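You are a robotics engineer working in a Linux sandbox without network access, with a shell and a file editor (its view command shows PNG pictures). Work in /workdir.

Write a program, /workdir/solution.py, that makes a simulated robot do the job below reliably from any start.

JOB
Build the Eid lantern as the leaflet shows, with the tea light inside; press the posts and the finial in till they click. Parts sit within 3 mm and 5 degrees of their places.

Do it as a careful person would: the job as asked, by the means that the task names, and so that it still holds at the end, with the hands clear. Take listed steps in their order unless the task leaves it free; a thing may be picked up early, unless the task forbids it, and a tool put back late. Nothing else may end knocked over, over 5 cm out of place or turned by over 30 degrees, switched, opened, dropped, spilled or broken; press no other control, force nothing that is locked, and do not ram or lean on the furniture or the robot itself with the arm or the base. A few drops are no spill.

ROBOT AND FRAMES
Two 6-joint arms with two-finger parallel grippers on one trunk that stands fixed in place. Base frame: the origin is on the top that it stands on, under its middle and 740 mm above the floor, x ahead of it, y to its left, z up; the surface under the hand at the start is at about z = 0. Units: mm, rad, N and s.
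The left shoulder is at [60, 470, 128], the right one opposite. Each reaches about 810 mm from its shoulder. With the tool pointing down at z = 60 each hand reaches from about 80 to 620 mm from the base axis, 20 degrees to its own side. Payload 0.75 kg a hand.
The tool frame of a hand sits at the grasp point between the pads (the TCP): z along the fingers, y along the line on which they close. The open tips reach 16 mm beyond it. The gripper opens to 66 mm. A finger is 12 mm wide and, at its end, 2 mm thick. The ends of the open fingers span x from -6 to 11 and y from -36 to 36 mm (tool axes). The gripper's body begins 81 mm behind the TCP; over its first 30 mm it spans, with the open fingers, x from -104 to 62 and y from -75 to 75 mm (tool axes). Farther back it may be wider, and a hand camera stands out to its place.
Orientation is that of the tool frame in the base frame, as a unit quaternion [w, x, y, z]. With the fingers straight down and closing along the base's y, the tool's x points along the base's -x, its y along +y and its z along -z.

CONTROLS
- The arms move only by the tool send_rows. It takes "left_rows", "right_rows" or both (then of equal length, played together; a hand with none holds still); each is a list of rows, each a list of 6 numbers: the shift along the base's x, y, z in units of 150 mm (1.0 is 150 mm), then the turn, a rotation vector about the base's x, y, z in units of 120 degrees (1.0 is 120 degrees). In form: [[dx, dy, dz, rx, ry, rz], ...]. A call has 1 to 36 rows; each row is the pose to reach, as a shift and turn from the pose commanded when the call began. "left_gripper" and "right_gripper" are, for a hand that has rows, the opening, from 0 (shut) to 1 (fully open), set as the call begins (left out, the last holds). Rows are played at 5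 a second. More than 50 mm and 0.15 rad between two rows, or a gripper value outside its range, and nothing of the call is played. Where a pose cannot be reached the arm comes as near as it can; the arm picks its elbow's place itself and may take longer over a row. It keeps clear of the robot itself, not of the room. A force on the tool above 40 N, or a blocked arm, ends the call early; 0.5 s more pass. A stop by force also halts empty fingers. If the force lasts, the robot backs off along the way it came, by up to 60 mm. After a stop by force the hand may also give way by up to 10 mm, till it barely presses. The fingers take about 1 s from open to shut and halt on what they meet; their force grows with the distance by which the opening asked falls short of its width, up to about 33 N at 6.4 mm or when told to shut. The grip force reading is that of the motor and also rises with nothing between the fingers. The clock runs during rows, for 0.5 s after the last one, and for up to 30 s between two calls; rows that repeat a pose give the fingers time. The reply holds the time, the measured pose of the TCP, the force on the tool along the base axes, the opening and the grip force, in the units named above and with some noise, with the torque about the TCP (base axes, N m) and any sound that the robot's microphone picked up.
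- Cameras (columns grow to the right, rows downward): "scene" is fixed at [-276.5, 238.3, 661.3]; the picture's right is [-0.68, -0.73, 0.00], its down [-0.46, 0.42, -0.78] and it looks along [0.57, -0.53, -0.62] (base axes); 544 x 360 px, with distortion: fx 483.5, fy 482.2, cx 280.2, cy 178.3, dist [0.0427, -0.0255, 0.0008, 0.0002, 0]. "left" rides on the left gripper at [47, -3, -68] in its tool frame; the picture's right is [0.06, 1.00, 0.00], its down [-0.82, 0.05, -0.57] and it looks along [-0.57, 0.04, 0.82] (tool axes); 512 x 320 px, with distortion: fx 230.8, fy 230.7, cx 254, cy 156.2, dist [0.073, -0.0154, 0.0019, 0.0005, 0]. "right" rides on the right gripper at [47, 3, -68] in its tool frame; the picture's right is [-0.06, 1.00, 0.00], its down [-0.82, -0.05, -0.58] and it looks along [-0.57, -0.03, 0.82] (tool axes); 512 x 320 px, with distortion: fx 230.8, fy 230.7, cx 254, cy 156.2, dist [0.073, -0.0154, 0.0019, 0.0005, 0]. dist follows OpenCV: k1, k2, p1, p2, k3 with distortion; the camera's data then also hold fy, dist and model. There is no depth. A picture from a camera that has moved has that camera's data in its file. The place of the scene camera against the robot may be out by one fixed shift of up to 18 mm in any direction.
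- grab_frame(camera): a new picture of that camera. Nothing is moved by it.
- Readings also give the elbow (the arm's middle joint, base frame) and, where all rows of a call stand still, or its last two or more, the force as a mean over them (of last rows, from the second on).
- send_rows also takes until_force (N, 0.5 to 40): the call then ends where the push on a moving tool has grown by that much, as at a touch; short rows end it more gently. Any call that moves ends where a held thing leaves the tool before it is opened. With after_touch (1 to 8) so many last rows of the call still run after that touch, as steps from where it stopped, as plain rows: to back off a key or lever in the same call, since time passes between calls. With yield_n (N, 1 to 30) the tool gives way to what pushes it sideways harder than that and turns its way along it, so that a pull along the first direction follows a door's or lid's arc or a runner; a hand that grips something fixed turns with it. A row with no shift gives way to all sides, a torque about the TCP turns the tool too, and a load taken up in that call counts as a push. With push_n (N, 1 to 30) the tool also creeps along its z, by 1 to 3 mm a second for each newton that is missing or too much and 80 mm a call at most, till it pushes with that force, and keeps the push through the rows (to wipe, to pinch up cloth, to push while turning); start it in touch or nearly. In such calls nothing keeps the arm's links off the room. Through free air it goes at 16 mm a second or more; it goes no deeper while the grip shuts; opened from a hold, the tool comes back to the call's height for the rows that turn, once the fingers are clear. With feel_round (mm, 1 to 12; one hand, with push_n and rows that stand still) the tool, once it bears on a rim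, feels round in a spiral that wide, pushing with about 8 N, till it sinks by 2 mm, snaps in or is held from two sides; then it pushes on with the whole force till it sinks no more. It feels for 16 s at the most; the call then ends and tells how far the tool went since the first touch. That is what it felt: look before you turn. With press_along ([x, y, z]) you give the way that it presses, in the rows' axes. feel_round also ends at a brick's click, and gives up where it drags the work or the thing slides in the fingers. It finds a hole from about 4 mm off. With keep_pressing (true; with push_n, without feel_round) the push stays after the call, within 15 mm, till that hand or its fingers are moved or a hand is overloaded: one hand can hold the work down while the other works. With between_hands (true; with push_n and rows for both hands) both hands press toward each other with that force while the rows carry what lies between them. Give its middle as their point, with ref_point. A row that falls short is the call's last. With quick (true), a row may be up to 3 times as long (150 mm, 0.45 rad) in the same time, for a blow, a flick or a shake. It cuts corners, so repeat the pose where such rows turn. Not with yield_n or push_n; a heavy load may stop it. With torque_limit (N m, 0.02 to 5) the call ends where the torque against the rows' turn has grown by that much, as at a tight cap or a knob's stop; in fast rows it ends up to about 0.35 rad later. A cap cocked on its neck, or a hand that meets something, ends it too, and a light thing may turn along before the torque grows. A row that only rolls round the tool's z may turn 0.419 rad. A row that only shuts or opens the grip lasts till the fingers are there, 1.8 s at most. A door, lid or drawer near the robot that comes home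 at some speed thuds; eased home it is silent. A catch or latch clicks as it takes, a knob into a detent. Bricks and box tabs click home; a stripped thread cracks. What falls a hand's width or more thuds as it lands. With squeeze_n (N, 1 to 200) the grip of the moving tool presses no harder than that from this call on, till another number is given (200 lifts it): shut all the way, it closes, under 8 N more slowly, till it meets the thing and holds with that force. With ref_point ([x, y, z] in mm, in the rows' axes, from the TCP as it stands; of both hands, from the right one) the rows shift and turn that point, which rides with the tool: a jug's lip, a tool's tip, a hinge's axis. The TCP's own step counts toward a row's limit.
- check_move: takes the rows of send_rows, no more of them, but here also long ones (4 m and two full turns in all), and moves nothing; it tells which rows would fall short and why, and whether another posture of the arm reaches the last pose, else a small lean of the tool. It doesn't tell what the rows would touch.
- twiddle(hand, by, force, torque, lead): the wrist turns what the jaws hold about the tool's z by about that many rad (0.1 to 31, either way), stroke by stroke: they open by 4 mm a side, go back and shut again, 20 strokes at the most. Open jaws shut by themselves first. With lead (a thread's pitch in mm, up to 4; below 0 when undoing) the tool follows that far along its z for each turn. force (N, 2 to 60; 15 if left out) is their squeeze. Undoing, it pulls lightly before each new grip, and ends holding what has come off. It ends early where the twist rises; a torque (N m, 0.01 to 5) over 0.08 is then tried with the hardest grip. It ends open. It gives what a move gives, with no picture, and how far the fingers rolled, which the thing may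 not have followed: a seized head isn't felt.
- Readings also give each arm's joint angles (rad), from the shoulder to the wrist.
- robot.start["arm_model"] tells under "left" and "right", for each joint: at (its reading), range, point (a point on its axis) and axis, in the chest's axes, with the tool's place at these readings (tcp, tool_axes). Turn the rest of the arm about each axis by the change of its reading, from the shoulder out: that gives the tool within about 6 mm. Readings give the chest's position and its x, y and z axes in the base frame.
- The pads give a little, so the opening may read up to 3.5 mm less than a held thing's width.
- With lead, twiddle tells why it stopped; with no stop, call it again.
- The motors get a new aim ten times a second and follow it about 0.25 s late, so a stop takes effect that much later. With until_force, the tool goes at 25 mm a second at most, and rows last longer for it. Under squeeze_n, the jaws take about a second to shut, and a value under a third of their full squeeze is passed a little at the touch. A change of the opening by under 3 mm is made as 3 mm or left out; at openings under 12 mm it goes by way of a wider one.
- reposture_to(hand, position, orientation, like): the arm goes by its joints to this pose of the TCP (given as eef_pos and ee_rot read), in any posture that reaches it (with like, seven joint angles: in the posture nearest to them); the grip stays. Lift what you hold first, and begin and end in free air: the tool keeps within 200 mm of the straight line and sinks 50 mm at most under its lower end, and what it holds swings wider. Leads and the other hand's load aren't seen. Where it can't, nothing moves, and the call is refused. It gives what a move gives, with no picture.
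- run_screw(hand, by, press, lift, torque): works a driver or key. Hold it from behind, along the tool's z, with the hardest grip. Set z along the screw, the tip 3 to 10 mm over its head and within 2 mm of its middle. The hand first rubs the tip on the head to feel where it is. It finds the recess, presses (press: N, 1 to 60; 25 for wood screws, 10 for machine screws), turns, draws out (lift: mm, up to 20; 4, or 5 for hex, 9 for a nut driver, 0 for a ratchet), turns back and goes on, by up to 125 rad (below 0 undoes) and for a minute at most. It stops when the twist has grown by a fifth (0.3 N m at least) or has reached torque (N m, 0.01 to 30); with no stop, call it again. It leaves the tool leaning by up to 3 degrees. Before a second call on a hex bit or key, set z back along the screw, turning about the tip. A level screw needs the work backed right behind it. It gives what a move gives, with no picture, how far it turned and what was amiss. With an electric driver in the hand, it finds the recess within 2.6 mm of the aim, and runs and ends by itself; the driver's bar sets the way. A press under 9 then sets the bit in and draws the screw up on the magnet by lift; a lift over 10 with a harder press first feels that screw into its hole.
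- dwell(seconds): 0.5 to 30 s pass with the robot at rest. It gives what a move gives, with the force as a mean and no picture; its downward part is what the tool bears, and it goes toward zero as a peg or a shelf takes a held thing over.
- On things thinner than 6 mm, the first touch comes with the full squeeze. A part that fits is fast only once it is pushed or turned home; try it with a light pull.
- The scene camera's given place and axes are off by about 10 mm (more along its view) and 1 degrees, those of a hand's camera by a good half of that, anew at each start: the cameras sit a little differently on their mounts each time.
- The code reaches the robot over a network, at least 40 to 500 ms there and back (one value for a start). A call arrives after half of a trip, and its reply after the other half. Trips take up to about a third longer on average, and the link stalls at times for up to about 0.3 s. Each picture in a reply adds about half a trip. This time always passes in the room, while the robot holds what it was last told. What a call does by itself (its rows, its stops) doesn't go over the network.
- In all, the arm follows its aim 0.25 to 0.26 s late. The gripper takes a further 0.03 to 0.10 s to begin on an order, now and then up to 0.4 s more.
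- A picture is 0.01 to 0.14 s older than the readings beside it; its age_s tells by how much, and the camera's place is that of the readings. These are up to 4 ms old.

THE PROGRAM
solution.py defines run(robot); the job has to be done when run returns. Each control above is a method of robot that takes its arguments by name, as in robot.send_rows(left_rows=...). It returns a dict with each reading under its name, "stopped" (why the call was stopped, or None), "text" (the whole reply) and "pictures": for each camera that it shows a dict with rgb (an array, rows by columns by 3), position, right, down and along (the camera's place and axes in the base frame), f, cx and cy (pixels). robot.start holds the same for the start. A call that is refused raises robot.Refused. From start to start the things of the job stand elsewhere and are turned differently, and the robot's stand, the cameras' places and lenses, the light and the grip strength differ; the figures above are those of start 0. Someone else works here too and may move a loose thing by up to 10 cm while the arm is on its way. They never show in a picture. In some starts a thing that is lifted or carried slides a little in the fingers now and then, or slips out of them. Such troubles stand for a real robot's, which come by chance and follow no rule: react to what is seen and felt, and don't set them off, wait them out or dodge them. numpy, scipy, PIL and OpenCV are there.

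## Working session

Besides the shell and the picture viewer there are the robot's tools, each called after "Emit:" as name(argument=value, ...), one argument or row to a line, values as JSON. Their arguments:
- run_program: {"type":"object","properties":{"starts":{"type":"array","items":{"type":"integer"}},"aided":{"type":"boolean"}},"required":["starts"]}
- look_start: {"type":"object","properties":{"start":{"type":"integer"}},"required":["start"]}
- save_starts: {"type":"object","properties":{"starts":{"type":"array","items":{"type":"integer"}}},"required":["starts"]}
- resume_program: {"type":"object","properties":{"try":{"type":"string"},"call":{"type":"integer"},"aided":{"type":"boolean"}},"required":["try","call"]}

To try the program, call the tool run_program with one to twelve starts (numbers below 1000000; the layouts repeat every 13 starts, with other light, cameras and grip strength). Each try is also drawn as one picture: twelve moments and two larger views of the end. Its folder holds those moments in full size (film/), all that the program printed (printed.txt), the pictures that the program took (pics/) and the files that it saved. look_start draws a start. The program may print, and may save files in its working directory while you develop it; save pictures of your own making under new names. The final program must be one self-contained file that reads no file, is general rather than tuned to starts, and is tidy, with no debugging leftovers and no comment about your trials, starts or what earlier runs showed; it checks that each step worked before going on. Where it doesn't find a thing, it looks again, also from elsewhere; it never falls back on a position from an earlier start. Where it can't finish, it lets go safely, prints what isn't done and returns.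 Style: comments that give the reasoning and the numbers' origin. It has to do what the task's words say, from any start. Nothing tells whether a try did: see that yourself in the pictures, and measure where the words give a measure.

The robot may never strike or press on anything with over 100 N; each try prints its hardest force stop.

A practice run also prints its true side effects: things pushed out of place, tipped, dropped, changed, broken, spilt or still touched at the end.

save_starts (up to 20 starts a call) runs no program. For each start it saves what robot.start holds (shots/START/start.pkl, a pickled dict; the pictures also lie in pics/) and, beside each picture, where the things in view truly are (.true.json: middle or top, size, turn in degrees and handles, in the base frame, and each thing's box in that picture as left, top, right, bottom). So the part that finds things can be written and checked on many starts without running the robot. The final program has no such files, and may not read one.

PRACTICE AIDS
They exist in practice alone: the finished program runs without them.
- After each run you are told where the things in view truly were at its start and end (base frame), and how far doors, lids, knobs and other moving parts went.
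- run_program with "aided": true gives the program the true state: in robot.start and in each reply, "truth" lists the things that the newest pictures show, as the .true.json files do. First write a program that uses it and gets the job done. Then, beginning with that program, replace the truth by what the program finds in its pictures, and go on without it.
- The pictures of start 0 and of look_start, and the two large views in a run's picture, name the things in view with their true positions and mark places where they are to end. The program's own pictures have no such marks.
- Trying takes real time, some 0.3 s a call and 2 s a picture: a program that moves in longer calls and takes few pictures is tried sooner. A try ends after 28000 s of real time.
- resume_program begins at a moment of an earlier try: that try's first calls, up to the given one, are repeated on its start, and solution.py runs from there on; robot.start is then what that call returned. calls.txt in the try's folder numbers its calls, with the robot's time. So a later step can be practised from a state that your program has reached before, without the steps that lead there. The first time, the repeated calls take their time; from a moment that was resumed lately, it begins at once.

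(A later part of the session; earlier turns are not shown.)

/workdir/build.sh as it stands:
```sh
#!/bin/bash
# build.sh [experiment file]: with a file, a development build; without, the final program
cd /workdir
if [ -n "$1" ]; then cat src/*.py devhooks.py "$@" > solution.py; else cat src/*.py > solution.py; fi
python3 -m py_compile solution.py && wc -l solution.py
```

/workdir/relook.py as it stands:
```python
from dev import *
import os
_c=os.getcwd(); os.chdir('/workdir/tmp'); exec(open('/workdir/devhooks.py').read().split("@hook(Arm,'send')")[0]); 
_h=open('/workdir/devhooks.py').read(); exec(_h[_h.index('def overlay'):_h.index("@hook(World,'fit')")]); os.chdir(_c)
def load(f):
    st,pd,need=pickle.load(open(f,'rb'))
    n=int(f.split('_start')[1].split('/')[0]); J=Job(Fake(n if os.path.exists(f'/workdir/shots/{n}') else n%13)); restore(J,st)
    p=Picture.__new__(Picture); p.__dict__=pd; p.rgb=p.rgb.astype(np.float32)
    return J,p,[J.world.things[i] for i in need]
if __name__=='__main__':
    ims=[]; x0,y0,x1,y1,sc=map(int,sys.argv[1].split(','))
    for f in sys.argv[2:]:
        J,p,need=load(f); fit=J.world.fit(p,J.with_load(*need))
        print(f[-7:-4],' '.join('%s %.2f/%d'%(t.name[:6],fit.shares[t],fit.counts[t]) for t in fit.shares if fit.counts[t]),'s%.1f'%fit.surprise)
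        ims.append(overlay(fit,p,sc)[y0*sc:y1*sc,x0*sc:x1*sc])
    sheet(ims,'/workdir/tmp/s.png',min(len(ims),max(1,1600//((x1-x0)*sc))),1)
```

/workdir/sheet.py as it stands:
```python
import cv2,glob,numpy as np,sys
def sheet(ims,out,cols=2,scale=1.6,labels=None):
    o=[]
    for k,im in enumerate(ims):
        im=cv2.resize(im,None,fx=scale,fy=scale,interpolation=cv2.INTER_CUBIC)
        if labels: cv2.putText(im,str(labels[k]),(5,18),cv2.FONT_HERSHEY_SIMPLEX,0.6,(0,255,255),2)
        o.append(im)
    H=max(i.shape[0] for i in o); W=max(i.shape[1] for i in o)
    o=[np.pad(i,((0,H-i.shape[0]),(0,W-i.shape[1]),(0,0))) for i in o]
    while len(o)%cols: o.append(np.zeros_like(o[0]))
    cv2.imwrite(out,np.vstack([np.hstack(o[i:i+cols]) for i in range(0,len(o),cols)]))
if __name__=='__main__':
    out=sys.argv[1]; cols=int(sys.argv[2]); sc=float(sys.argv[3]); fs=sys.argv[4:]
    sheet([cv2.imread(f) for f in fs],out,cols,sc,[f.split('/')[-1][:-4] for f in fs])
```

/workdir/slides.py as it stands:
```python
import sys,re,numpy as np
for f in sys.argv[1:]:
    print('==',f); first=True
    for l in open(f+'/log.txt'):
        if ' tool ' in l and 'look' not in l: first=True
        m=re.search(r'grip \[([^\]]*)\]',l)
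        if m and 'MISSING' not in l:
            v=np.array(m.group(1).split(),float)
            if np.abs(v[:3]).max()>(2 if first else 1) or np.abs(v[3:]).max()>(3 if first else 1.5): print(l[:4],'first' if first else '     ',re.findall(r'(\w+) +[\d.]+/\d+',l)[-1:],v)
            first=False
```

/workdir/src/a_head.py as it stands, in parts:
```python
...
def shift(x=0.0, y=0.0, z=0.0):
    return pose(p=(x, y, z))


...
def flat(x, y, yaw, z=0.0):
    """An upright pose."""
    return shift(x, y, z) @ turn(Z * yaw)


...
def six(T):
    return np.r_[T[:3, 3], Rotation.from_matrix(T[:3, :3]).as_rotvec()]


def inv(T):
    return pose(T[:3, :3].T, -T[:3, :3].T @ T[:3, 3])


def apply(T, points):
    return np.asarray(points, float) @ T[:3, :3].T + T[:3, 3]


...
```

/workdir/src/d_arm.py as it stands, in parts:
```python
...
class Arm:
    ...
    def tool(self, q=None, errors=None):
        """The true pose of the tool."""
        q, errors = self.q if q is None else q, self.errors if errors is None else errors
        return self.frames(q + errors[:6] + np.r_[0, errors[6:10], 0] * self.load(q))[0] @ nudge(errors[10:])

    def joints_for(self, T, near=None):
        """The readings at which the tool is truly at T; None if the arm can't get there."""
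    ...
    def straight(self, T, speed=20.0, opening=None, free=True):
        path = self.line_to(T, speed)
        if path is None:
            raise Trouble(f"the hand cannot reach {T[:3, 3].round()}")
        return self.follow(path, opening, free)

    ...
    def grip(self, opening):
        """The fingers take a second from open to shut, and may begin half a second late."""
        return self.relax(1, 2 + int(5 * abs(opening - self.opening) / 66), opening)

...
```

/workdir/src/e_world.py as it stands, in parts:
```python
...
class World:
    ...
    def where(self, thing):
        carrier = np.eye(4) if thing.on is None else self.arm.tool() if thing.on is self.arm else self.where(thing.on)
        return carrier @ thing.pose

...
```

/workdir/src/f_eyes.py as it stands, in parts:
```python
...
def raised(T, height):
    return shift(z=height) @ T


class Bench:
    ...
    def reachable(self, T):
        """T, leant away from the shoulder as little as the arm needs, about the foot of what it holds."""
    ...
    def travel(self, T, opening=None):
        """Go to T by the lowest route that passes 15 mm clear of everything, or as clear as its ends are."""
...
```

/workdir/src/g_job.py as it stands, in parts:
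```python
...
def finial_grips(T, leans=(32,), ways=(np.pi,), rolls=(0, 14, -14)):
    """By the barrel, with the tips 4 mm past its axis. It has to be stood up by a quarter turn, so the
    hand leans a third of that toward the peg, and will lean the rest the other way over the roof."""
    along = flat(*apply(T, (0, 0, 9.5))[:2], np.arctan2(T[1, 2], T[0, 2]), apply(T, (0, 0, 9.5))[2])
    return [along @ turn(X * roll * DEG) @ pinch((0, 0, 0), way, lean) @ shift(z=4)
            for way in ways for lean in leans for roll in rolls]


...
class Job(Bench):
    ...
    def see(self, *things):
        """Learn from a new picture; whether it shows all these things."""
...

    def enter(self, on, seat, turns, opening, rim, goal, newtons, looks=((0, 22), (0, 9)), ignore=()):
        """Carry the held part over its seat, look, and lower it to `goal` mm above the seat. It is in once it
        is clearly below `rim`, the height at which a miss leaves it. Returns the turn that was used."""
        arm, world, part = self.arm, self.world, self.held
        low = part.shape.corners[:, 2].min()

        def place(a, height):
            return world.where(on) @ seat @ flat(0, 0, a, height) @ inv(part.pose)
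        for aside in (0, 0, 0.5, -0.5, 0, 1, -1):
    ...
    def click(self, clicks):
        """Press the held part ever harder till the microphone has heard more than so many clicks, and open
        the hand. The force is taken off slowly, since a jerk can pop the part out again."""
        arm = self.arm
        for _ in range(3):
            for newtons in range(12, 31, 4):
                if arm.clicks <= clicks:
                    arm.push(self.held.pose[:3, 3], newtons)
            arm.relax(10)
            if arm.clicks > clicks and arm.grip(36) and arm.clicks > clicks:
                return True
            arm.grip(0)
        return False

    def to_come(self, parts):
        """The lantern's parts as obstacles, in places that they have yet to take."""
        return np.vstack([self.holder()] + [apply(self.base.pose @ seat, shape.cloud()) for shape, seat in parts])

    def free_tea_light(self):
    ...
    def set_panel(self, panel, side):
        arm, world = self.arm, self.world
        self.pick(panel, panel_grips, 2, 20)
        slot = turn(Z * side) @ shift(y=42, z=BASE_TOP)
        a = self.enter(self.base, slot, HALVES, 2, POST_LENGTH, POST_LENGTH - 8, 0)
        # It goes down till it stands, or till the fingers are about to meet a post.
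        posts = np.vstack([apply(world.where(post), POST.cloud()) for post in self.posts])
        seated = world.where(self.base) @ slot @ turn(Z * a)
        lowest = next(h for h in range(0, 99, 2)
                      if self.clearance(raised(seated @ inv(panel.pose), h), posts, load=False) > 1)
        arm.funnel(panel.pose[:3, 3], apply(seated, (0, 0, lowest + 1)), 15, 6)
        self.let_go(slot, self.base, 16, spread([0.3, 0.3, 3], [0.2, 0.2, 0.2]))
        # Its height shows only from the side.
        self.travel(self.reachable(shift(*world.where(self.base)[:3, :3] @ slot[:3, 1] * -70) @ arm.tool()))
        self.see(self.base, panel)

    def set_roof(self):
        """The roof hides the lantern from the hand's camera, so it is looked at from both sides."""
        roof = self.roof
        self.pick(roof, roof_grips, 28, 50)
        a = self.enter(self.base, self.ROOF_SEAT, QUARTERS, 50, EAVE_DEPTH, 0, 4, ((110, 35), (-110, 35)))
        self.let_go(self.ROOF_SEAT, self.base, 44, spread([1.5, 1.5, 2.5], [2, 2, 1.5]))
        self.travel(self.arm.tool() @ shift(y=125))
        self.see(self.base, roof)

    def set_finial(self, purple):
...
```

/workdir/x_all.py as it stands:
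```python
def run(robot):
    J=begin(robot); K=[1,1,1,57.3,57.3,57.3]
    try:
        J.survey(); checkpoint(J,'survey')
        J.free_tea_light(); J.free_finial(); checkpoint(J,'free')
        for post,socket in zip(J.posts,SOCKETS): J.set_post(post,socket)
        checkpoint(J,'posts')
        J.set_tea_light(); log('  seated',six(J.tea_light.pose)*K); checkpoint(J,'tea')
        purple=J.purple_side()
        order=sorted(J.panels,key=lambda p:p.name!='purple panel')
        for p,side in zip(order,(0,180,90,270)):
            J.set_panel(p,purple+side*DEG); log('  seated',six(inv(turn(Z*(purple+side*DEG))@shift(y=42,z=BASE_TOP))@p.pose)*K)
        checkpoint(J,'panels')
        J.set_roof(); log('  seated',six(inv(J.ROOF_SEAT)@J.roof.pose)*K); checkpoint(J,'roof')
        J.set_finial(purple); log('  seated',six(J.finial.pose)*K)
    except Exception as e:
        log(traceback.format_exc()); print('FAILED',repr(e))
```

```bash
cd /workdir && python3 - <<'E'
import re
p='src/g_job.py'; s=open(p).read()
s=s.replace('''    along = flat(*apply(T, (0, 0, 9.5))[:2], np.arctan2(T[1, 2], T[0, 2]), apply(T, (0, 0, 9.5))[2])
''','''    x, y, z = apply(T, (0, 0, 12))
    along = flat(x, y, np.arctan2(T[1, 2], T[0, 2]), z)
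''')
s=s.replace('''            if arm.clicks > clicks and arm.grip(36) and arm.clicks > clicks:
                return True
            arm.grip(0)
''','''            arm.grip(36)
            if arm.clicks > clicks:
                return True
            # The fingers may have borne on what is under the part, so they take it higher up.
            place = self.world.where(self.held)
            arm.straight(raised(arm.tool(), 3), 10)
            arm.grip(0)
            self.held.pose = inv(arm.tool()) @ place
''')
s=s.replace('''        self.travel(self.reachable(shift(*world.where(self.base)[:3, :3] @ slot[:3, 1] * -70) @ arm.tool()))
        self.see(self.base, panel)
''','''        across = world.where(self.base)[:3, :3] @ slot[:3, 1]
        self.inspect(panel, [shift(*across * way) @ arm.tool() for way in (-70, 70, -45, 45)])
''')
s=s.replace('''        self.travel(self.arm.tool() @ shift(y=125))
        self.see(self.base, roof)
''','''        self.inspect(roof, [self.arm.tool() @ shift(y=way) for way in (125, -125, 90, -90)])
''')
s=s.replace('''    def enter(self, on''','''    def inspect(self, part, views):
        """Look at a part on the lantern from the first of these tool poses that shows it."""
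        for T in views:
            if self.arm.joints_for(self.reachable(T)) is not None:
                self.travel(self.reachable(T))
                if self.see(self.base, part):
                    return True
        return False

    def enter(self, on''')
open(p,'w').write(s)
E
./build.sh x_all.py; grep -h "relax" runs/025_start1/log.txt | awk '{print $NF}' | sort | uniq -c | sort -k2 | head -40; sed -n '/checkpoint tea/,/seated/p' runs/025_start1/log.txt | cut -c1-200
```

```text
1644 solution.py
      8 o0.8
      6 o15.1
      2 o15.3
      4 o15.8
      3 o16.2
      2 o27.0
      2 o35.6
      2 o35.8
      4 o36.1
      1 o36.3
      1 o44.0
      1 o45.6
      1 o61.7
== checkpoint tea call 161 t 237.3
162  241.2 travel   tool [331.2  -4.2 163.9] F [-2.2 -3.9 -2.3] o19.6  
163   look rack 0.86/262 purple 0.95/99 green  0.98/63 purple 0.98/93 green  0.79/126 s2.1   -> tool [331.4  -3.7 163.3]
164  243.1 straight tool [331.5  -3.5 125.3] F [2.7 5.5 0.7] o19.6  
165   look rack 1.00/281 purple 1.00/124 green  0.99/70 purple 0.97/118 green  0.55/99 s2.7   -> tool [331.5  -3.2 125. ]
166  244.6 straight tool [330.6  -3.7 103.9] F [-0.2 -0.7  1.1] o19.6  
167  246.0 relax    tool [330.7  -3.6 104.4] F [0.5 0.7 0.5] o0.8  
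168  247.8 straight held [120.76 131.67  29.8 ] [ -0.33  -0.13 -42.95] F [-1.2 -2.9 -1.6] o0.8  
169  253.9 travel   held [-41.24  -0.31 139.69] [-0.12  0.05  0.3 ] F [2.2 2.2 1.1] o0.8  
170   look base 0.86/49 post 0.97/33 post 0.99/83 post 0.94/31 post 0.76/25 purple 0.53/184 tea li 0.75/61 s1.7  grip [-0.75 -0.38 -0.5   0.16 -0.14  0.19] -> held [-41.17   0.33 140.49] [-0.08 -0.09 
171  255.6 straight held [-42.28  -0.56 127.83] [-0.02 -0.01 -0.2 ] F [1.6 2.1 1.3] o0.8  
172   look base 0.94/52 post 1.00/36 post 0.99/100 post 0.94/36 post 0.75/24 purple 0.54/184 tea li 0.79/82 s1.5  grip [ 0.01  0.01 -0.01  0.    0.01  0.01] -> held [-42.09  -0.26 127.74] [-0.1  -0.18
173  256.9 inch     held [-41.78  -1.02 125.7 ] [-0.12 -0.03 -0.21] F [1.9 2.6 0.7] o0.8  
174  257.9 inch     held [-42.09  -1.23 123.6 ] [-0.12 -0.03 -0.58] F [2.5 3.  0.8] o0.8  
175  258.9 inch     held [-42.74  -0.18 120.48] [ 0.04 -0.1  -0.84] F [2.1 1.8 0.7] o0.8  
176  259.9 inch     held [-41.56   0.61 120.19] [-0.22 -0.08 -0.73] F [2.  2.  1.2] o0.8  
177  260.9 inch     held [-41.69   0.62 119.69] [-0.22 -0.08 -0.69] F [1.8 1.6 1.3] o0.8  
178  261.9 inch     held [-41.98   0.63 116.29] [-0.22 -0.08 -0.7 ] F [2.4 1.3 0.8] o0.8  
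179  262.9 inch     held [-42.51   0.06 113.69] [-0.11 -0.03 -0.6 ] F [1.7 3.4 1.1] o0.8  
180  263.9 inch     held [-41.61  -0.34 112.7 ] [-0.37 -0.01 -0.71] F [1.8 2.1 0.3] o0.8  
181  264.9 inch     held [-42.15  -0.37 110.09] [-0.22 -0.08 -0.71] F [1.6 0.9 0.4] o0.8  
182   look base 1.00/54 post 1.00/39 post 0.99/105 post 0.93/43 post 0.72/18 purple 0.53/176 tea li 0.89/82 s0.9  grip [-0.75 -0.31  0.24  0.17 -0.38 -0.  ] -> held [-42.32  -0.86 110.04] [-0.19  0.16
183  267.1 inch     held [-42.02  -0.04  97.4 ] [-0.39  0.24 -0.83] F [1.4 1.  1.6] o0.8  
184  268.7 inch     held [-42.2    0.06  83.9 ] [-0.75  0.22 -0.87] F [0.3 0.5 1.6] o0.8  
185  270.3 inch     held [-41.9   -0.16  68.61] [-0.9   0.29 -0.91] F [0.9 1.3 1.8] o0.8  
186  271.9 inch     held [-41.55   0.01  55.31] [-1.01  0.26 -0.79] F [0.8 0.8 2.3] o0.8  
187  273.5 inch     held [-41.73  -0.14  40.12] [-1.16  0.33 -0.83] F [0.8 1.1 2.8] o0.8  
188  275.1 inch     held [-41.64  -0.17  24.79] [-1.02  0.28 -0.86] F [1.5 1.  2.7] o0.8  
189  276.3 inch     held [-41.53  -0.29  19.91] [-1.17  0.35 -0.87] F [1.7 0.8 1.9] o0.8  
190  277.3 inch     held [-41.92   0.1   18.59] [-1.02  0.28 -0.87] F [0.8 1.2 1.2] o0.8  
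191  278.5 relax    tool [ 302.8 -193.4  114.7] F [-1.3  0.  -0.6] o0.8  
192  280.1 relax    tool [ 302.9 -193.2  114.8] F [-0.7 -1.1 -0.5] o15.8  
193  281.9 straight tool [ 302.3 -193.8  160.9] F [-0.9  0.2 -1.6] o15.8  
194  283.1 travel   tool [ 349.4 -144.4  160.7] F [-2.6 -2.2 -2.3] o15.8  
195   look base 1.00/39 post 0.92/66 post 1.00/65 post 0.95/176 post 1.00/2 purple 1.00/74 tea li 0.77/86 s2.7   -> tool [ 349.4 -144.3  161. ]
  seated [-0.   -0.13 -0.6  -0.06  0.03 -0.06]
```

Emit:
run_program(
  starts=[5,6,7,8,9,10,11,12],
  aided=true,
)

```text
start 5: the program ran to its end; ended at 496 s after 326 calls; force stops 0; side effects: none; picture: runs/026_start5/film.png
truly, at the start (base frame, mm): lantern base middle [274.0, -146.0, 11.0], turned 178.0 degrees; green lantern panel middle [318.0, 32.0, 57.0], turned -89.0 degrees; purple lantern panel middle [284.0, 31.0, 57.0], turned -89.0 degrees; purple lantern panel middle [216.0, 31.0, 57.0], turned -89.0 degrees; green lantern panel middle [250.0, 31.0, 57.0], turned -89.0 degrees; battery tea light middle [409.0, -83.0, 18.0], turned -82.0 degrees; lantern roof middle [350.0, -438.0, 37.0], turned -121.0 degrees; lantern post middle [110.0, 57.0, 65.0], turned -89.0 degrees; lantern post middle [111.0, 1.0, 65.0], turned -89.0 degrees; lantern post middle [165.0, 58.0, 65.0], turned -89.0 degrees; lantern post middle [166.0, 2.0, 65.0], turned -89.0 degrees; crescent finial middle [94.0, -329.0, 9.0], turned 139.0 degrees; lantern parts rack middle [205.0, 31.0, 11.0], turned -89.0 degrees; lantern parts board middle [272.0, -367.0, 10.0], turned -68.0 degrees; green t-shirt middle [254.0, 258.0, 23.0], its own corners (two of the hem, then the upper outer ends) [[165.0, 238.0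, 2.0], [235.0, 179.0, 15.0], [309.0, 170.0, 11.0], [219.0, 359.0, 1.0]], the middle of its top edge [361.0, 225.0, 14.0], 24% lying open; lantern leaflet middle [560.0, -200.0, 133.0], turned -92.0 degrees
truly, at the end (base frame, mm): lantern base middle [268.0, -158.0, 11.0], turned 176.0 degrees; green lantern panel middle [226.0, -155.0, 67.0], turned -94.0 degrees; purple lantern panel middle [271.0, -116.0, 67.0], turned 176.0 degrees; green lantern panel middle [310.0, -160.0, 67.0], turned -94.0 degrees; battery tea light middle [268.0, -159.0, 36.0], turned -85.0 degrees; lantern roof middle [268.0, -157.0, 142.0], turned -4.0 degrees; lantern post middle [223.0, -197.0, 62.0], turned -94.0 degrees; lantern post middle [312.0, -119.0, 62.0], turned -94.0 degrees; lantern post middle [228.0, -113.0, 62.0], turned -95.0 degrees; crescent finial middle [268.0, -157.0, 186.0], turned 84.0 degrees; lantern parts rack middle [205.0, 30.0, 11.0], turned -89.0 degrees; green t-shirt middle [254.0, 258.0, 23.0], its own corners (two of the hem, then the upper outer ends) [[165.0, 238.0, 2.0], [235.0, 179.0, 15.0], [309.0, 170.0, 11.0], [219.0, 359.0, 1.0]], the middle of its top edge [361.0, 225.0, 14.0], 24% lying open; lantern parts board middle [272.0, -367.0, 10.0], turned -68.0 degrees; lantern leaflet middle [560.0, -200.0, 133.0], turned -92.0 degrees

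start 6: the program ran to its end; ended at 515 s after 347 calls; force stops 0; side effects: none; picture: runs/026_start6/film.png
truly, at the start (base frame, mm): lantern base middle [338.0, -187.0, 11.0], turned -96.0 degrees; green lantern panel middle [402.0, 19.0, 57.0], turned -95.0 degrees; purple lantern panel middle [368.0, 22.0, 57.0], turned -95.0 degrees; purple lantern panel middle [300.0, 28.0, 57.0], turned -95.0 degrees; green lantern panel middle [334.0, 25.0, 57.0], turned -95.0 degrees; battery tea light middle [145.0, -158.0, 18.0], turned 165.0 degrees; lantern roof middle [319.0, -487.0, 37.0], turned -119.0 degrees; lantern post middle [198.0, 65.0, 65.0], turned -95.0 degrees; lantern post middle [193.0, 10.0, 65.0], turned -95.0 degrees; lantern post middle [252.0, 60.0, 65.0], turned -95.0 degrees; lantern post middle [247.0, 5.0, 65.0], turned -95.0 degrees; crescent finial middle [353.0, -372.0, 17.0], turned -174.0 degrees; lantern parts rack middle [290.0, 29.0, 11.0], turned -95.0 degrees; lantern parts board middle [280.0, -383.0, 10.0], turned -113.0 degrees; green t-shirt middle [304.0, 258.0, 23.0], its own corners (two of the hem, then the upper outer ends) [[215.0, 238.0, 2.0], [285.0, 179.0, 15.0], [359.0, 170.0, 11.0], [269.0, 359.0, 1.0]], the middle of its top edge [411.0, 225.0, 14.0], 24% lying open; lantern leaflet middle [587.0, -235.0, 133.0], turned -90.0 degrees
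truly, at the end (base frame, mm): lantern base middle [332.0, -190.0, 11.0], turned -97.0 degrees; green lantern panel middle [290.0, -185.0, 67.0], turned -96.0 degrees; purple lantern panel middle [337.0, -148.0, 67.0], turned 173.0 degrees; purple lantern panel middle [327.0, -231.0, 67.0], turned 173.0 degrees; green lantern panel middle [373.0, -195.0, 67.0], turned -97.0 degrees; lantern roof middle [332.0, -189.0, 142.0], turned -7.0 degrees; lantern post middle [285.0, -226.0, 62.0], turned -97.0 degrees; lantern post middle [379.0, -153.0, 62.0], turned -97.0 degrees; lantern post middle [295.0, -143.0, 62.0], turned -98.0 degrees; crescent finial middle [332.0, -189.0, 186.0], turned -96.0 degrees; lantern leaflet middle [587.0, -235.0, 133.0], turned -90.0 degrees; green t-shirt middle [304.0, 258.0, 23.0], its own corners (two of the hem, then the upper outer ends) [[215.0, 238.0, 2.0], [285.0, 179.0, 15.0], [359.0, 170.0, 11.0], [269.0, 359.0, 1.0]], the middle of its top edge [411.0, 225.0, 14.0], 24% lying open; lantern parts board middle [280.0, -383.0, 10.0], turned -113.0 degrees; lantern parts rack middle [291.0, 29.0, 11.0], turned -95.0 degrees

start 7: the program ran to its end; ended at 265 s after 141 calls; force stops 0; side effects: none; picture: runs/026_start7/film.png
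truly, at the start (base frame, mm): lantern base middle [372.0, -252.0, 11.0], turned 140.0 degrees; green lantern panel middle [381.0, -18.0, 57.0], turned -94.0 degrees; purple lantern panel middle [347.0, -16.0, 57.0], turned -94.0 degrees; purple lantern panel middle [279.0, -11.0, 57.0], turned -94.0 degrees; green lantern panel middle [313.0, -13.0, 57.0], turned -94.0 degrees; battery tea light middle [126.0, -339.0, 18.0], turned 2.0 degrees; lantern roof middle [384.0, -474.0, 39.0], turned 73.0 degrees; lantern post middle [175.0, 24.0, 65.0], turned -94.0 degrees; lantern post middle [172.0, -32.0, 65.0], turned -94.0 degrees; lantern post middle [230.0, 20.0, 65.0], turned -94.0 degrees; lantern post middle [226.0, -36.0, 65.0], turned -94.0 degrees; crescent finial middle [233.0, -281.0, 9.0], turned -175.0 degrees; lantern parts rack middle [268.0, -11.0, 11.0], turned -94.0 degrees; lantern parts board middle [313.0, -444.0, 10.0], turned -92.0 degrees; green t-shirt middle [304.0, 208.0, 23.0], its own corners (two of the hem, then the upper outer ends) [[215.0, 188.0, 2.0], [285.0, 129.0, 15.0], [359.0, 120.0, 11.0], [269.0, 309.0, 1.0]], the middle of its top edge [411.0, 175.0, 14.0], 24% lying open; lantern leaflet middle [584.0, -268.0, 133.0], turned -91.0 degrees
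truly, at the end (base frame, mm): lantern base middle [370.0, -255.0, 11.0], turned 140.0 degrees; green lantern panel middle [380.0, -18.0, 56.0], turned -94.0 degrees; purple lantern panel middle [346.0, -16.0, 57.0], turned -94.0 degrees; purple lantern panel middle [278.0, -12.0, 57.0], turned -94.0 degrees; green lantern panel middle [312.0, -14.0, 57.0], turned -94.0 degrees; battery tea light middle [364.0, -284.0, 42.0], turned 83.0 degrees; lantern roof middle [384.0, -474.0, 39.0], turned 73.0 degrees; lantern post middle [374.0, -314.0, 62.0], turned -130.0 degrees; lantern post middle [310.0, -260.0, 62.0], turned -131.0 degrees; lantern post middle [429.0, -250.0, 62.0], turned -130.0 degrees; lantern post middle [365.0, -196.0, 62.0], turned -131.0 degrees; crescent finial middle [136.0, -240.0, 9.0], turned -81.0 degrees; lantern leaflet middle [584.0, -268.0, 133.0], turned -91.0 degrees; lantern parts board middle [313.0, -444.0, 10.0], turned -92.0 degrees; lantern parts rack middle [268.0, -11.0, 11.0], turned -94.0 degrees; green t-shirt middle [304.0, 208.0, 23.0], its own corners (two of the hem, then the upper outer ends) [[215.0, 188.0, 2.0], [285.0, 129.0, 15.0], [359.0, 120.0, 11.0], [269.0, 309.0, 1.0]], the middle of its top edge [411.0, 175.0, 14.0], 24% lying open
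FAILED Trouble('the arm was stopped on its way (stopped in row 15 (right hand): the held thing left the tool; the commanded pose is now the measured one)')

start 8: the program ran to its end; ended at 47 s after 19 calls; force stops 0; side effects: lantern light is still touched; picture: runs/026_start8/film.png
truly, at the start (base frame, mm): lantern base middle [281.0, -224.0, 11.0], turned -102.0 degrees; green lantern panel middle [381.0, -54.0, 57.0], turned -106.0 degrees; purple lantern panel middle [348.0, -45.0, 57.0], turned -106.0 degrees; purple lantern panel middle [283.0, -26.0, 57.0], turned -106.0 degrees; green lantern panel middle [316.0, -35.0, 57.0], turned -106.0 degrees; battery tea light middle [397.0, -202.0, 18.0], turned -54.0 degrees; lantern roof middle [386.0, -456.0, 37.0], turned 0.0 degrees; lantern post middle [190.0, 31.0, 65.0], turned -106.0 degrees; lantern post middle [174.0, -23.0, 65.0], turned -106.0 degrees; lantern post middle [242.0, 16.0, 65.0], turned -106.0 degrees; lantern post middle [226.0, -38.0, 65.0], turned -106.0 degrees; crescent finial middle [459.0, -275.0, 9.0], turned 101.0 degrees; lantern parts rack middle [273.0, -23.0, 11.0], turned -106.0 degrees; green t-shirt middle [304.0, 208.0, 23.0], its own corners (two of the hem, then the upper outer ends) [[215.0, 188.0, 2.0], [285.0, 129.0, 15.0], [359.0, 120.0, 11.0], [269.0, 309.0, 1.0]], the middle of its top edge [411.0, 175.0, 14.0], 24% lying open; lantern parts board middle [295.0, -395.0, 10.0], turned -96.0 degrees; lantern leaflet middle [605.0, -221.0, 133.0], turned -90.0 degrees
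truly, at the end (base frame, mm): lantern base middle [281.0, -224.0, 11.0], turned -102.0 degrees; green lantern panel middle [381.0, -54.0, 57.0], turned -106.0 degrees; purple lantern panel middle [348.0, -45.0, 57.0], turned -106.0 degrees; purple lantern panel middle [283.0, -26.0, 57.0], turned -106.0 degrees; green lantern panel middle [316.0, -35.0, 57.0], turned -106.0 degrees; battery tea light middle [397.0, -202.0, 38.0], turned -54.0 degrees; lantern roof middle [386.0, -456.0, 37.0], turned 0.0 degrees; lantern post middle [190.0, 31.0, 65.0], turned -106.0 degrees; lantern post middle [174.0, -23.0, 65.0], turned -106.0 degrees; lantern post middle [242.0, 16.0, 65.0], turned -106.0 degrees; lantern post middle [226.0, -38.0, 65.0], turned -106.0 degrees; crescent finial middle [459.0, -275.0, 9.0], turned 101.0 degrees; lantern leaflet middle [605.0, -221.0, 133.0], turned -90.0 degrees; lantern parts rack middle [273.0, -23.0, 11.0], turned -106.0 degrees; lantern parts board middle [295.0, -395.0, 10.0], turned -96.0 degrees; green t-shirt middle [304.0, 208.0, 23.0], its own corners (two of the hem, then the upper outer ends) [[215.0, 188.0, 2.0], [285.0, 129.0, 15.0], [359.0, 120.0, 11.0], [269.0, 309.0, 1.0]], the middle of its top edge [411.0, 175.0, 14.0], 24% lying open
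FAILED Trouble('there is no free spot for the tea light')

start 9: the program ran to its end; ended at 455 s after 321 calls; force stops 0; side effects: none; picture: runs/026_start9/film.png
truly, at the start (base frame, mm): lantern base middle [367.0, -228.0, 11.0], turned 6.0 degrees; green lantern panel middle [350.0, -14.0, 57.0], turned -79.0 degrees; purple lantern panel middle [317.0, -20.0, 57.0], turned -79.0 degrees; purple lantern panel middle [250.0, -34.0, 57.0], turned -79.0 degrees; green lantern panel middle [283.0, -27.0, 57.0], turned -79.0 degrees; battery tea light middle [239.0, -374.0, 26.0], turned 86.0 degrees; lantern roof middle [388.0, -434.0, 39.0], turned 162.0 degrees; lantern post middle [141.0, -27.0, 65.0], turned -79.0 degrees; lantern post middle [152.0, -82.0, 65.0], turned -79.0 degrees; lantern post middle [195.0, -16.0, 65.0], turned -79.0 degrees; lantern post middle [206.0, -71.0, 65.0], turned -79.0 degrees; crescent finial middle [271.0, -523.0, 9.0], turned 141.0 degrees; green t-shirt middle [304.0, 208.0, 23.0], its own corners (two of the hem, then the upper outer ends) [[215.0, 188.0, 2.0], [285.0, 129.0, 15.0], [359.0, 120.0, 11.0], [269.0, 309.0, 1.0]], the middle of its top edge [411.0, 175.0, 14.0], 24% lying open; lantern parts board middle [280.0, -409.0, 10.0], turned -90.0 degrees; lantern leaflet middle [619.0, -220.0, 133.0], turned -90.0 degrees
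truly, at the end (base frame, mm): lantern base middle [361.0, -233.0, 11.0], turned 2.0 degrees; green lantern panel middle [360.0, -191.0, 67.0], turned -179.0 degrees; purple lantern panel middle [319.0, -234.0, 67.0], turned -89.0 degrees; lantern roof middle [361.0, -233.0, 142.0], turned -178.0 degrees; lantern post middle [320.0, -276.0, 62.0], turned -178.0 degrees; lantern post middle [318.0, -192.0, 62.0], turned -179.0 degrees; lantern post middle [402.0, -190.0, 62.0], turned -178.0 degrees; crescent finial middle [361.0, -233.0, 186.0], turned -180.0 degrees; lantern leaflet middle [619.0, -220.0, 133.0], turned -90.0 degrees; lantern parts board middle [280.0, -409.0, 10.0], turned -90.0 degrees; green t-shirt middle [304.0, 208.0, 23.0], its own corners (two of the hem, then the upper outer ends) [[215.0, 188.0, 2.0], [285.0, 129.0, 15.0], [359.0, 120.0, 11.0], [269.0, 309.0, 1.0]], the middle of its top edge [411.0, 175.0, 14.0], 24% lying open; lantern parts rack middle [239.0, -36.0, 11.0], turned -79.0 degrees

start 10: the program ran to its end; ended at 465 s after 326 calls; force stops 0; side effects: none; picture: runs/026_start10/film.png
truly, at the start (base frame, mm): lantern base middle [386.0, -207.0, 11.0], turned 75.0 degrees; green lantern panel middle [336.0, 7.0, 57.0], turned -86.0 degrees; purple lantern panel middle [302.0, 5.0, 57.0], turned -86.0 degrees; purple lantern panel middle [234.0, -1.0, 57.0], turned -86.0 degrees; green lantern panel middle [268.0, 2.0, 57.0], turned -86.0 degrees; battery tea light middle [245.0, -347.0, 26.0], turned -134.0 degrees; lantern roof middle [190.0, -162.0, 31.0], turned 107.0 degrees; lantern post middle [126.0, 19.0, 65.0], turned -86.0 degrees; lantern post middle [131.0, -37.0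, 65.0], turned -86.0 degrees; lantern post middle [181.0, 23.0, 65.0], turned -86.0 degrees; lantern post middle [186.0, -33.0, 65.0], turned -86.0 degrees; crescent finial middle [424.0, -365.0, 9.0], turned -32.0 degrees; lantern parts rack middle [223.0, -2.0, 11.0], turned -86.0 degrees; lantern leaflet middle [571.0, -110.0, 133.0], turned -90.0 degrees; lantern parts board middle [285.0, -377.0, 10.0], turned -88.0 degrees; green t-shirt middle [254.0, 258.0, 23.0], its own corners (two of the hem, then the upper outer ends) [[165.0, 238.0, 2.0], [235.0, 179.0, 15.0], [309.0, 170.0, 11.0], [219.0, 359.0, 1.0]], the middle of its top edge [361.0, 225.0, 14.0], 24% lying open
truly, at the end (base frame, mm): lantern base middle [381.0, -210.0, 11.0], turned 75.0 degrees; green lantern panel middle [340.0, -199.0, 67.0], turned -104.0 degrees; purple lantern panel middle [392.0, -170.0, 67.0], turned 165.0 degrees; lantern roof middle [380.0, -210.0, 142.0], turned 75.0 degrees; lantern post middle [329.0, -240.0, 62.0], turned -105.0 degrees; lantern post middle [432.0, -180.0, 62.0], turned -105.0 degrees; lantern post middle [351.0, -158.0, 62.0], turned -105.0 degrees; crescent finial middle [380.0, -210.0, 186.0], turned 74.0 degrees; lantern leaflet middle [571.0, -110.0, 133.0], turned -90.0 degrees; lantern parts board middle [285.0, -377.0, 10.0], turned -88.0 degrees; green t-shirt middle [254.0, 258.0, 23.0], its own corners (two of the hem, then the upper outer ends) [[165.0, 238.0, 2.0], [235.0, 179.0, 15.0], [309.0, 170.0, 11.0], [219.0, 359.0, 1.0]], the middle of its top edge [361.0, 225.0, 14.0], 24% lying open; lantern parts rack middle [226.0, -3.0, 11.0], turned -85.0 degrees

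start 11: the program ran to its end; ended at 191 s after 114 calls; force stops 0; side effects: none; picture: runs/026_start11/film.png
truly, at the start (base frame, mm): lantern base middle [402.0, -250.0, 11.0], turned -7.0 degrees; green lantern panel middle [415.0, -57.0, 57.0], turned -91.0 degrees; purple lantern panel middle [382.0, -57.0, 57.0], turned -91.0 degrees; purple lantern panel middle [314.0, -56.0, 57.0], turned -91.0 degrees; green lantern panel middle [348.0, -57.0, 57.0], turned -91.0 degrees; battery tea light middle [409.0, -365.0, 26.0], turned -110.0 degrees; lantern roof middle [167.0, -213.0, 31.0], turned -14.0 degrees; lantern post middle [208.0, -27.0, 65.0], turned -91.0 degrees; lantern post middle [207.0, -83.0, 65.0], turned -91.0 degrees; lantern post middle [263.0, -27.0, 65.0], turned -91.0 degrees; lantern post middle [262.0, -83.0, 65.0], turned -91.0 degrees; crescent finial middle [373.0, -458.0, 17.0], turned 154.0 degrees; lantern parts board middle [308.0, -423.0, 10.0], turned -94.0 degrees; lantern leaflet middle [604.0, -239.0, 133.0], turned -90.0 degrees; green t-shirt middle [304.0, 208.0, 23.0], its own corners (two of the hem, then the upper outer ends) [[215.0, 188.0, 2.0], [285.0, 129.0, 15.0], [359.0, 120.0, 11.0], [269.0, 309.0, 1.0]], the middle of its top edge [411.0, 175.0, 14.0], 24% lying open; lantern parts rack middle [303.0, -56.0, 11.0], turned -91.0 degrees
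truly, at the end (base frame, mm): lantern base middle [397.0, -253.0, 11.0], turned -7.0 degrees; green lantern panel middle [414.0, -58.0, 56.0], turned -90.0 degrees; purple lantern panel middle [380.0, -58.0, 56.0], turned -90.0 degrees; purple lantern panel middle [313.0, -57.0, 57.0], turned -90.0 degrees; green lantern panel middle [347.0, -58.0, 57.0], turned -90.0 degrees; battery tea light middle [409.0, -365.0, 26.0], turned -110.0 degrees; lantern roof middle [167.0, -213.0, 31.0], turned -14.0 degrees; lantern post middle [434.0, -300.0, 62.0], turned 173.0 degrees; lantern post middle [350.0, -289.0, 62.0], turned 173.0 degrees; lantern post middle [445.0, -216.0, 62.0], turned 173.0 degrees; lantern post middle [361.0, -205.0, 62.0], turned -98.0 degrees; crescent finial middle [373.0, -458.0, 17.0], turned 154.0 degrees; lantern parts rack middle [302.0, -57.0, 11.0], turned -90.0 degrees; green t-shirt middle [304.0, 208.0, 23.0], its own corners (two of the hem, then the upper outer ends) [[215.0, 188.0, 2.0], [285.0, 129.0, 15.0], [359.0, 120.0, 11.0], [269.0, 309.0, 1.0]], the middle of its top edge [411.0, 175.0, 14.0], 24% lying open
FAILED Trouble('the arm was stopped on its way (out of reach)')

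start 12: the program ran to its end; ended at 511 s after 335 calls; force stops 0; side effects: none; picture: runs/026_start12/film.png
truly, at the start (base frame, mm): lantern base middle [285.0, -191.0, 11.0], turned 174.0 degrees; green lantern panel middle [417.0, -26.0, 57.0], turned -101.0 degrees; purple lantern panel middle [384.0, -19.0, 57.0], turned -101.0 degrees; purple lantern panel middle [317.0, -6.0, 57.0], turned -101.0 degrees; green lantern panel middle [350.0, -12.0, 57.0], turned -101.0 degrees; battery tea light middle [93.0, -231.0, 18.0], turned -60.0 degrees; lantern roof middle [327.0, -416.0, 39.0], turned -116.0 degrees; lantern post middle [219.0, 42.0, 65.0], turned -101.0 degrees; lantern post middle [208.0, -13.0, 65.0], turned -101.0 degrees; lantern post middle [273.0, 32.0, 65.0], turned -101.0 degrees; lantern post middle [262.0, -23.0, 65.0], turned -101.0 degrees; crescent finial middle [392.0, -230.0, 9.0], turned 143.0 degrees; green t-shirt middle [254.0, 258.0, 23.0], its own corners (two of the hem, then the upper outer ends) [[165.0, 238.0, 2.0], [235.0, 179.0, 15.0], [309.0, 170.0, 11.0], [219.0, 359.0, 1.0]], the middle of its top edge [361.0, 225.0, 14.0], 24% lying open; lantern parts board middle [311.0, -390.0, 10.0], turned -88.0 degrees; lantern leaflet middle [569.0, -170.0, 133.0], turned -90.0 degrees
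truly, at the end (base frame, mm): lantern base middle [279.0, -196.0, 11.0], turned 177.0 degrees; green lantern panel middle [237.0, -193.0, 67.0], turned -92.0 degrees; purple lantern panel middle [282.0, -153.0, 67.0], turned 177.0 degrees; lantern roof middle [279.0, -196.0, 142.0], turned -3.0 degrees; lantern post middle [235.0, -235.0, 62.0], turned -93.0 degrees; lantern post middle [323.0, -156.0, 62.0], turned -93.0 degrees; lantern post middle [239.0, -152.0, 62.0], turned -93.0 degrees; crescent finial middle [279.0, -196.0, 186.0], turned 85.0 degrees; green t-shirt middle [254.0, 258.0, 23.0], its own corners (two of the hem, then the upper outer ends) [[165.0, 238.0, 2.0], [235.0, 179.0, 15.0], [309.0, 170.0, 11.0], [219.0, 359.0, 1.0]], the middle of its top edge [361.0, 225.0, 14.0], 24% lying open; lantern parts board middle [311.0, -390.0, 10.0], turned -88.0 degrees; lantern parts rack middle [307.0, -2.0, 11.0], turned -102.0 degrees; lantern leaflet middle [569.0, -170.0, 133.0], turned -90.0 degrees
```

```bash
cd /workdir; for s in 5 6 7 8 9 10 11 12; do echo "== $s"; grep -h "MISSING\|MOVED\|pop\|thud" runs/026_start$s/log.txt | cut -c1-220; done; python3 slides.py runs/026_start{5,6,7,9,10,11,12} | grep -v "'li'"; sed -n '/checkpoint posts/,$p' runs/026_start7/log.txt | cut -c1-250 | head -20;  sed -n '/checkpoint posts/,$p' runs/026_start11/log.txt | cut -c1-350 | head -8
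```

```text
== 5
== 6
== 7
141  264.5 travel   held [ -2.89   2.73 120.42] [-0.01  0.15 -0.19] F [-1.8 -0.6 -1. ] o0.0 stopped in row 15 (right hand): the held thing left the tool; the commanded pose is now the measured one heard: thud stopped in 
== 8
== 9
== 10
== 11
== 12
== runs/026_start5
309  first ['finial'] [ 0.11  0.08 -1.15 -3.66  1.43  2.06]
== runs/026_start6
 21  first ['finial'] [-3.68 -0.07 -1.78  0.16  1.81  0.75]
 84        ['post'] [-1.32 -0.57 -0.58  0.45 -1.09 -0.02]
327  first ['finial'] [ 1.91 -0.16 -2.84 -0.93  2.23  2.32]
== runs/026_start7
== runs/026_start9
== runs/026_start10
 82        ['post'] [ 1.14  0.76 -0.97 -0.53  0.6  -0.19]
== runs/026_start11
 57        ['post'] [-1.8   0.74 -0.29 -0.5  -1.29  0.1 ]
== runs/026_start12
 75        ['post'] [-1.13 -0.16 -0.41  0.14 -0.87 -0.26]
317  first ['finial'] [ 1.72 -0.18 -0.82 -2.07  1.36  3.03]
== checkpoint posts call 133 t 247.3
134  250.4 travel   tool [ 129.2 -338.5   83.4] F [1.  0.5 0.3] o62.1  
135   look tea li 0.88/117 s0.7   -> tool [ 129.3 -338.7   83.5]
136  253.3 straight tool [ 127.7 -337.2   43.3] F [0.  0.3 1.7] o62.1  
137   look tea li 0.86/156 s2.5   -> tool [ 127.5 -337.1   43.2]
138  255.6 straight tool [ 126.8 -337.6   24. ] F [-0.8  0.4  2. ] o62.1  
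139  257.9 relax    tool [ 126.8 -337.4   23.8] F [ 0.4 -0.3  0.2] o35.6  
140  260.0 straight held [-224.44  130.13   20.97] [-1.1   0.1  41.07] F [ 0.3  0.4 -2.4] o35.6  
141  264.5 travel   held [ -2.89   2.73 120.42] [-0.01  0.15 -0.19] F [-1.8 -0.6 -1. ] o0.0 stopped in row 15 (right hand): the held thing left the tool; the commanded pose is now the measured one heard: thud stopped in row 15 (right hand): the held 
Traceback (most recent call last):
  File "solution.py", line 1635, in run
    J.set_tea_light(); log('  seated',six(J.tea_light.pose)*K); checkpoint(J,'tea')
    ~~~~~~~~~~~~~~~^^
  File "solution.py", line 1491, in set_tea_light
    self.enter(self.base, seat, QUARTERS, 44, RING_HEIGHT, 0, 4, ignore=self.posts)
    ~~~~~~~~~~^^^^^^^^^^^^^^^^^^^^^^^^^^^^^^^^^^^^^^^^^^^^^^^^^^^^^^^^^^^^^^^^^^^^^
  File "solution.py", line 1415, in enter
    self.travel(T) if n == 0 or y else arm.straight(T, 10)
    ~~~~~~~~~~~^^^
  File "solution.py", line 1229, in travel
== checkpoint posts call 113 t 186.4
114  190.6 travel   tool [ 47.5  22.8 143.2] F [-0.2 -3.4 -0.7] o61.9 out of reach right hand out of reach, approached as far as the arm can: row 16 (row 16: the arm would meet the robot's body; short by 22.0 mm and 0.07 rad)
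Traceback (most recent call last):
  File "solution.py", line 1635, in run
    J.set_tea_light(); log('  seated',six(J.tea_light.pose)*K); checkpoint(J,'tea')
    ~~~~~~~~~~~~~~~^^
  File "solution.py", line 1488, in set_tea_light
    self.pick(light, tea_light_grips, 38, 62)
```

View /workdir/runs/026_start7/film.png

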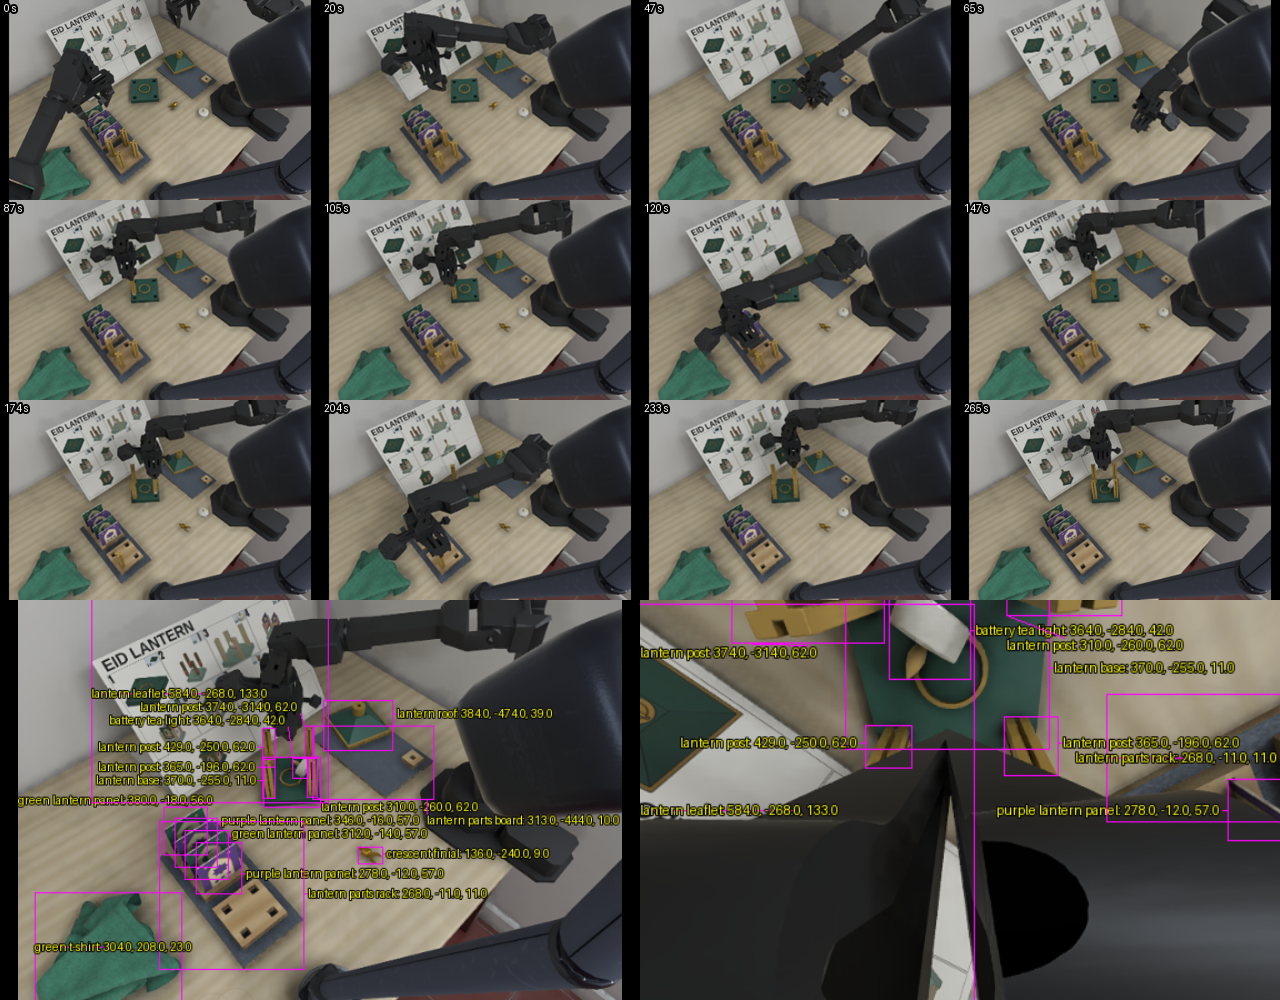

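```bash
cd /workdir && cat > /tmp/t.py <<'E'
import sys; sys.path.insert(0,'/workdir')
from relook import *
st=pickle.load(open('runs/026_start11/cp_survey.pkl','rb'))
for n,T,on in st['things']: print(n,None if T is None else six(T)*[1,1,1,57.3,57.3,57.3],on)
E
python3 /tmp/t.py; head -20 runs/026_start11/log.txt | cut -c1-200; ls runs/026_start11/pics | head; cat runs/026_start8/log.txt | cut -c1-200 | sed -n '8,24p'; python3 sheet.py /tmp/s.png 3 1 $(ls runs/026_start11/pics/*right*.png | head -6)
```

```text
base [ 395.94 -249.04    0.      0.      0.     83.23] None
rack [294.97 -54.68  -0.     0.    -0.   -90.39] None
post [ 28.04 -40.06  21.     0.21   0.04   0.08] 1
post [-27.99 -40.09  21.    -0.04  -0.01   0.01] 1
post [ 28.09 -95.03  21.     0.16   0.07   0.68] 1
post [-27.89 -95.09  21.     0.02   0.07  -0.07] 1
purple panel [ 0.18 12.29  8.01  1.52 -0.01 -0.1 ] 1
green panel [-0.15 45.98  8.01  1.31 -0.01 -0.17] 1
purple panel [ 0.03 80.31  7.99  1.21  0.01  0.16] 1
green panel [  0.02 114.05   7.99   1.48   0.    -0.27] 1
tea light [17.44 23.42  9.04  0.03 -0.03 -0.  ] None
roof [ 160.6  -212.88   -0.62    0.21    0.55   76.09] None
finial [ 362.23 -469.47   17.49   19.09  113.72  108.07] None
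board [ 303.22 -423.16   -0.      0.     -0.    -93.95] None
  2    3.8 survey   tool [ 299.  -400.6  287.1] F [ 0.1  0.8 -1.7] o65.9  
  5    7.5 survey   tool [ 149.8 -221.9  282.7] F [0.5 0.5 0.3] o65.9  
  7    9.8 survey   tool [ 271.1 -220.5  278.6] F [-2.7 -1.2 -2.1] o65.9  
  9   12.0 survey   tool [ 380.  -219.5  269.3] F [-3.5 -1.7 -1.6] o65.9  
 11   15.2 survey   tool [290.5 -98.6 259.2] F [-1.3 -4.3 -1.5] o65.9  
 12   look finial 0.69/77 s1.3   -> tool [ 286.6 -101.9  257.4]
 12   look board 0.75/165 s1.2   -> tool [ 286.4 -101.7  258.7]
 12   look board 0.91/94 s0.7   -> tool [ 286.3 -101.7  258.6]
== checkpoint survey call 12 t 15.2
== checkpoint free call 12 t 15.2
 13   33.7 travel   tool [255.  -77.7 170.9] F [2.4 3.4 1.2] o36.0  
 14   look rack 0.91/234 post 0.94/97 post 0.90/106 post 0.91/124 post 0.88/16 purple 1.00/58 green  1.00/77 purple 0.97/103 green  0.70/90 s3.2   -> tool [255.9 -77.9 170.1]
 15   36.1 straight tool [253.5 -79.  134.3] F [0.7 1.  0.3] o36.0  
 16   look rack 0.97/253 post 0.90/115 post 0.84/136 post 0.98/164 purple 1.00/57 green  1.00/90 purple 0.90/81 green  0.55/31 s3.3   -> tool [254.4 -78.6 134. ]
 17   38.0 straight tool [253.1 -78.5 113.6] F [-0.1  0.6  1.1] o36.0  
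 18   39.7 relax    tool [253.  -78.6 113.6] F [0.4 0.7 0. ] o15.1  
 19   41.6 straight held [147.27 162.24  41.62] [-0.29 -0.2   6.41] F [ 0.3  0.8 -1.5] o15.1  
 20   46.4 travel   held [41.99 41.79 52.5 ] [-0.08  0.1   0.23] F [-0.9  0.1  0.9] o15.1  
 21   look base 0.92/159 post 0.87/146 s1.2  grip [ 0.55 -1.12 -0.12  0.74  0.54 -0.06] -> held [42.11 39.67 52.48] [ 0.65 -0.45  0.22]
 22   48.1 straight held [42.93 43.1  39.37] [-0.1   0.13  0.24] F [0.8 0.  1.4] o15.1  
000_left.json
000_left.png
000_right.json
000_right.png
000_scene.json
000_scene.png
004_right.json
004_right.png
007_right.json
007_right.png
 12   look board 0.91/181 s1.7   -> tool [293.6 -99.4 257.2]
 12   look board 0.73/122 s0.8   -> tool [293.6 -99.5 257.2]
== checkpoint survey call 12 t 18.9
 13   38.9 travel   tool [ 402.  -201.9   81.3] F [2.7 2.3 0.4] o62.0  
 14   look tea li 0.93/120 s0.8   -> tool [ 401.5 -202.4   80.9]
 15   40.9 straight tool [ 403.2 -202.    45.2] F [-0.5  0.1  1.1] o62.0  
 16   look tea li 0.93/162 s1.5   -> tool [ 403.3 -202.4   44.7]
 17   42.9 straight tool [ 402.7 -202.8   24.9] F [ 0.7 -1.1  1.7] o62.0  
 18   45.3 relax    tool [ 402.5 -203.3   24.4] F [-0.1 -0.1  0. ] o35.6  
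 19   47.3 straight held [  45.1  -109.69   20.84] [-0.1   0.62 11.87] F [-0.1  0.7 -2.6] o35.6  
Traceback (most recent call last):
  File "solution.py", line 1632, in run
    J.free_tea_light(); J.free_finial(); checkpoint(J,'free')
    ~~~~~~~~~~~~~~~~^^
  File "solution.py", line 1467, in free_tea_light
    self.move_aside(light, lambda T: tea_light_grips(T, (0, 12, -12, 24, -24)), tea_light_grips, 38, 62)
    ~~~~~~~~~~~~~~~^^^^^^^^^^^^^^^^^^^^^^^^^^^^^^^^^^^^^^^^^^^^^^^^^^^^^^^^^^^^^^^^^^^^^^^^^^^^^^^^^^^^^
```

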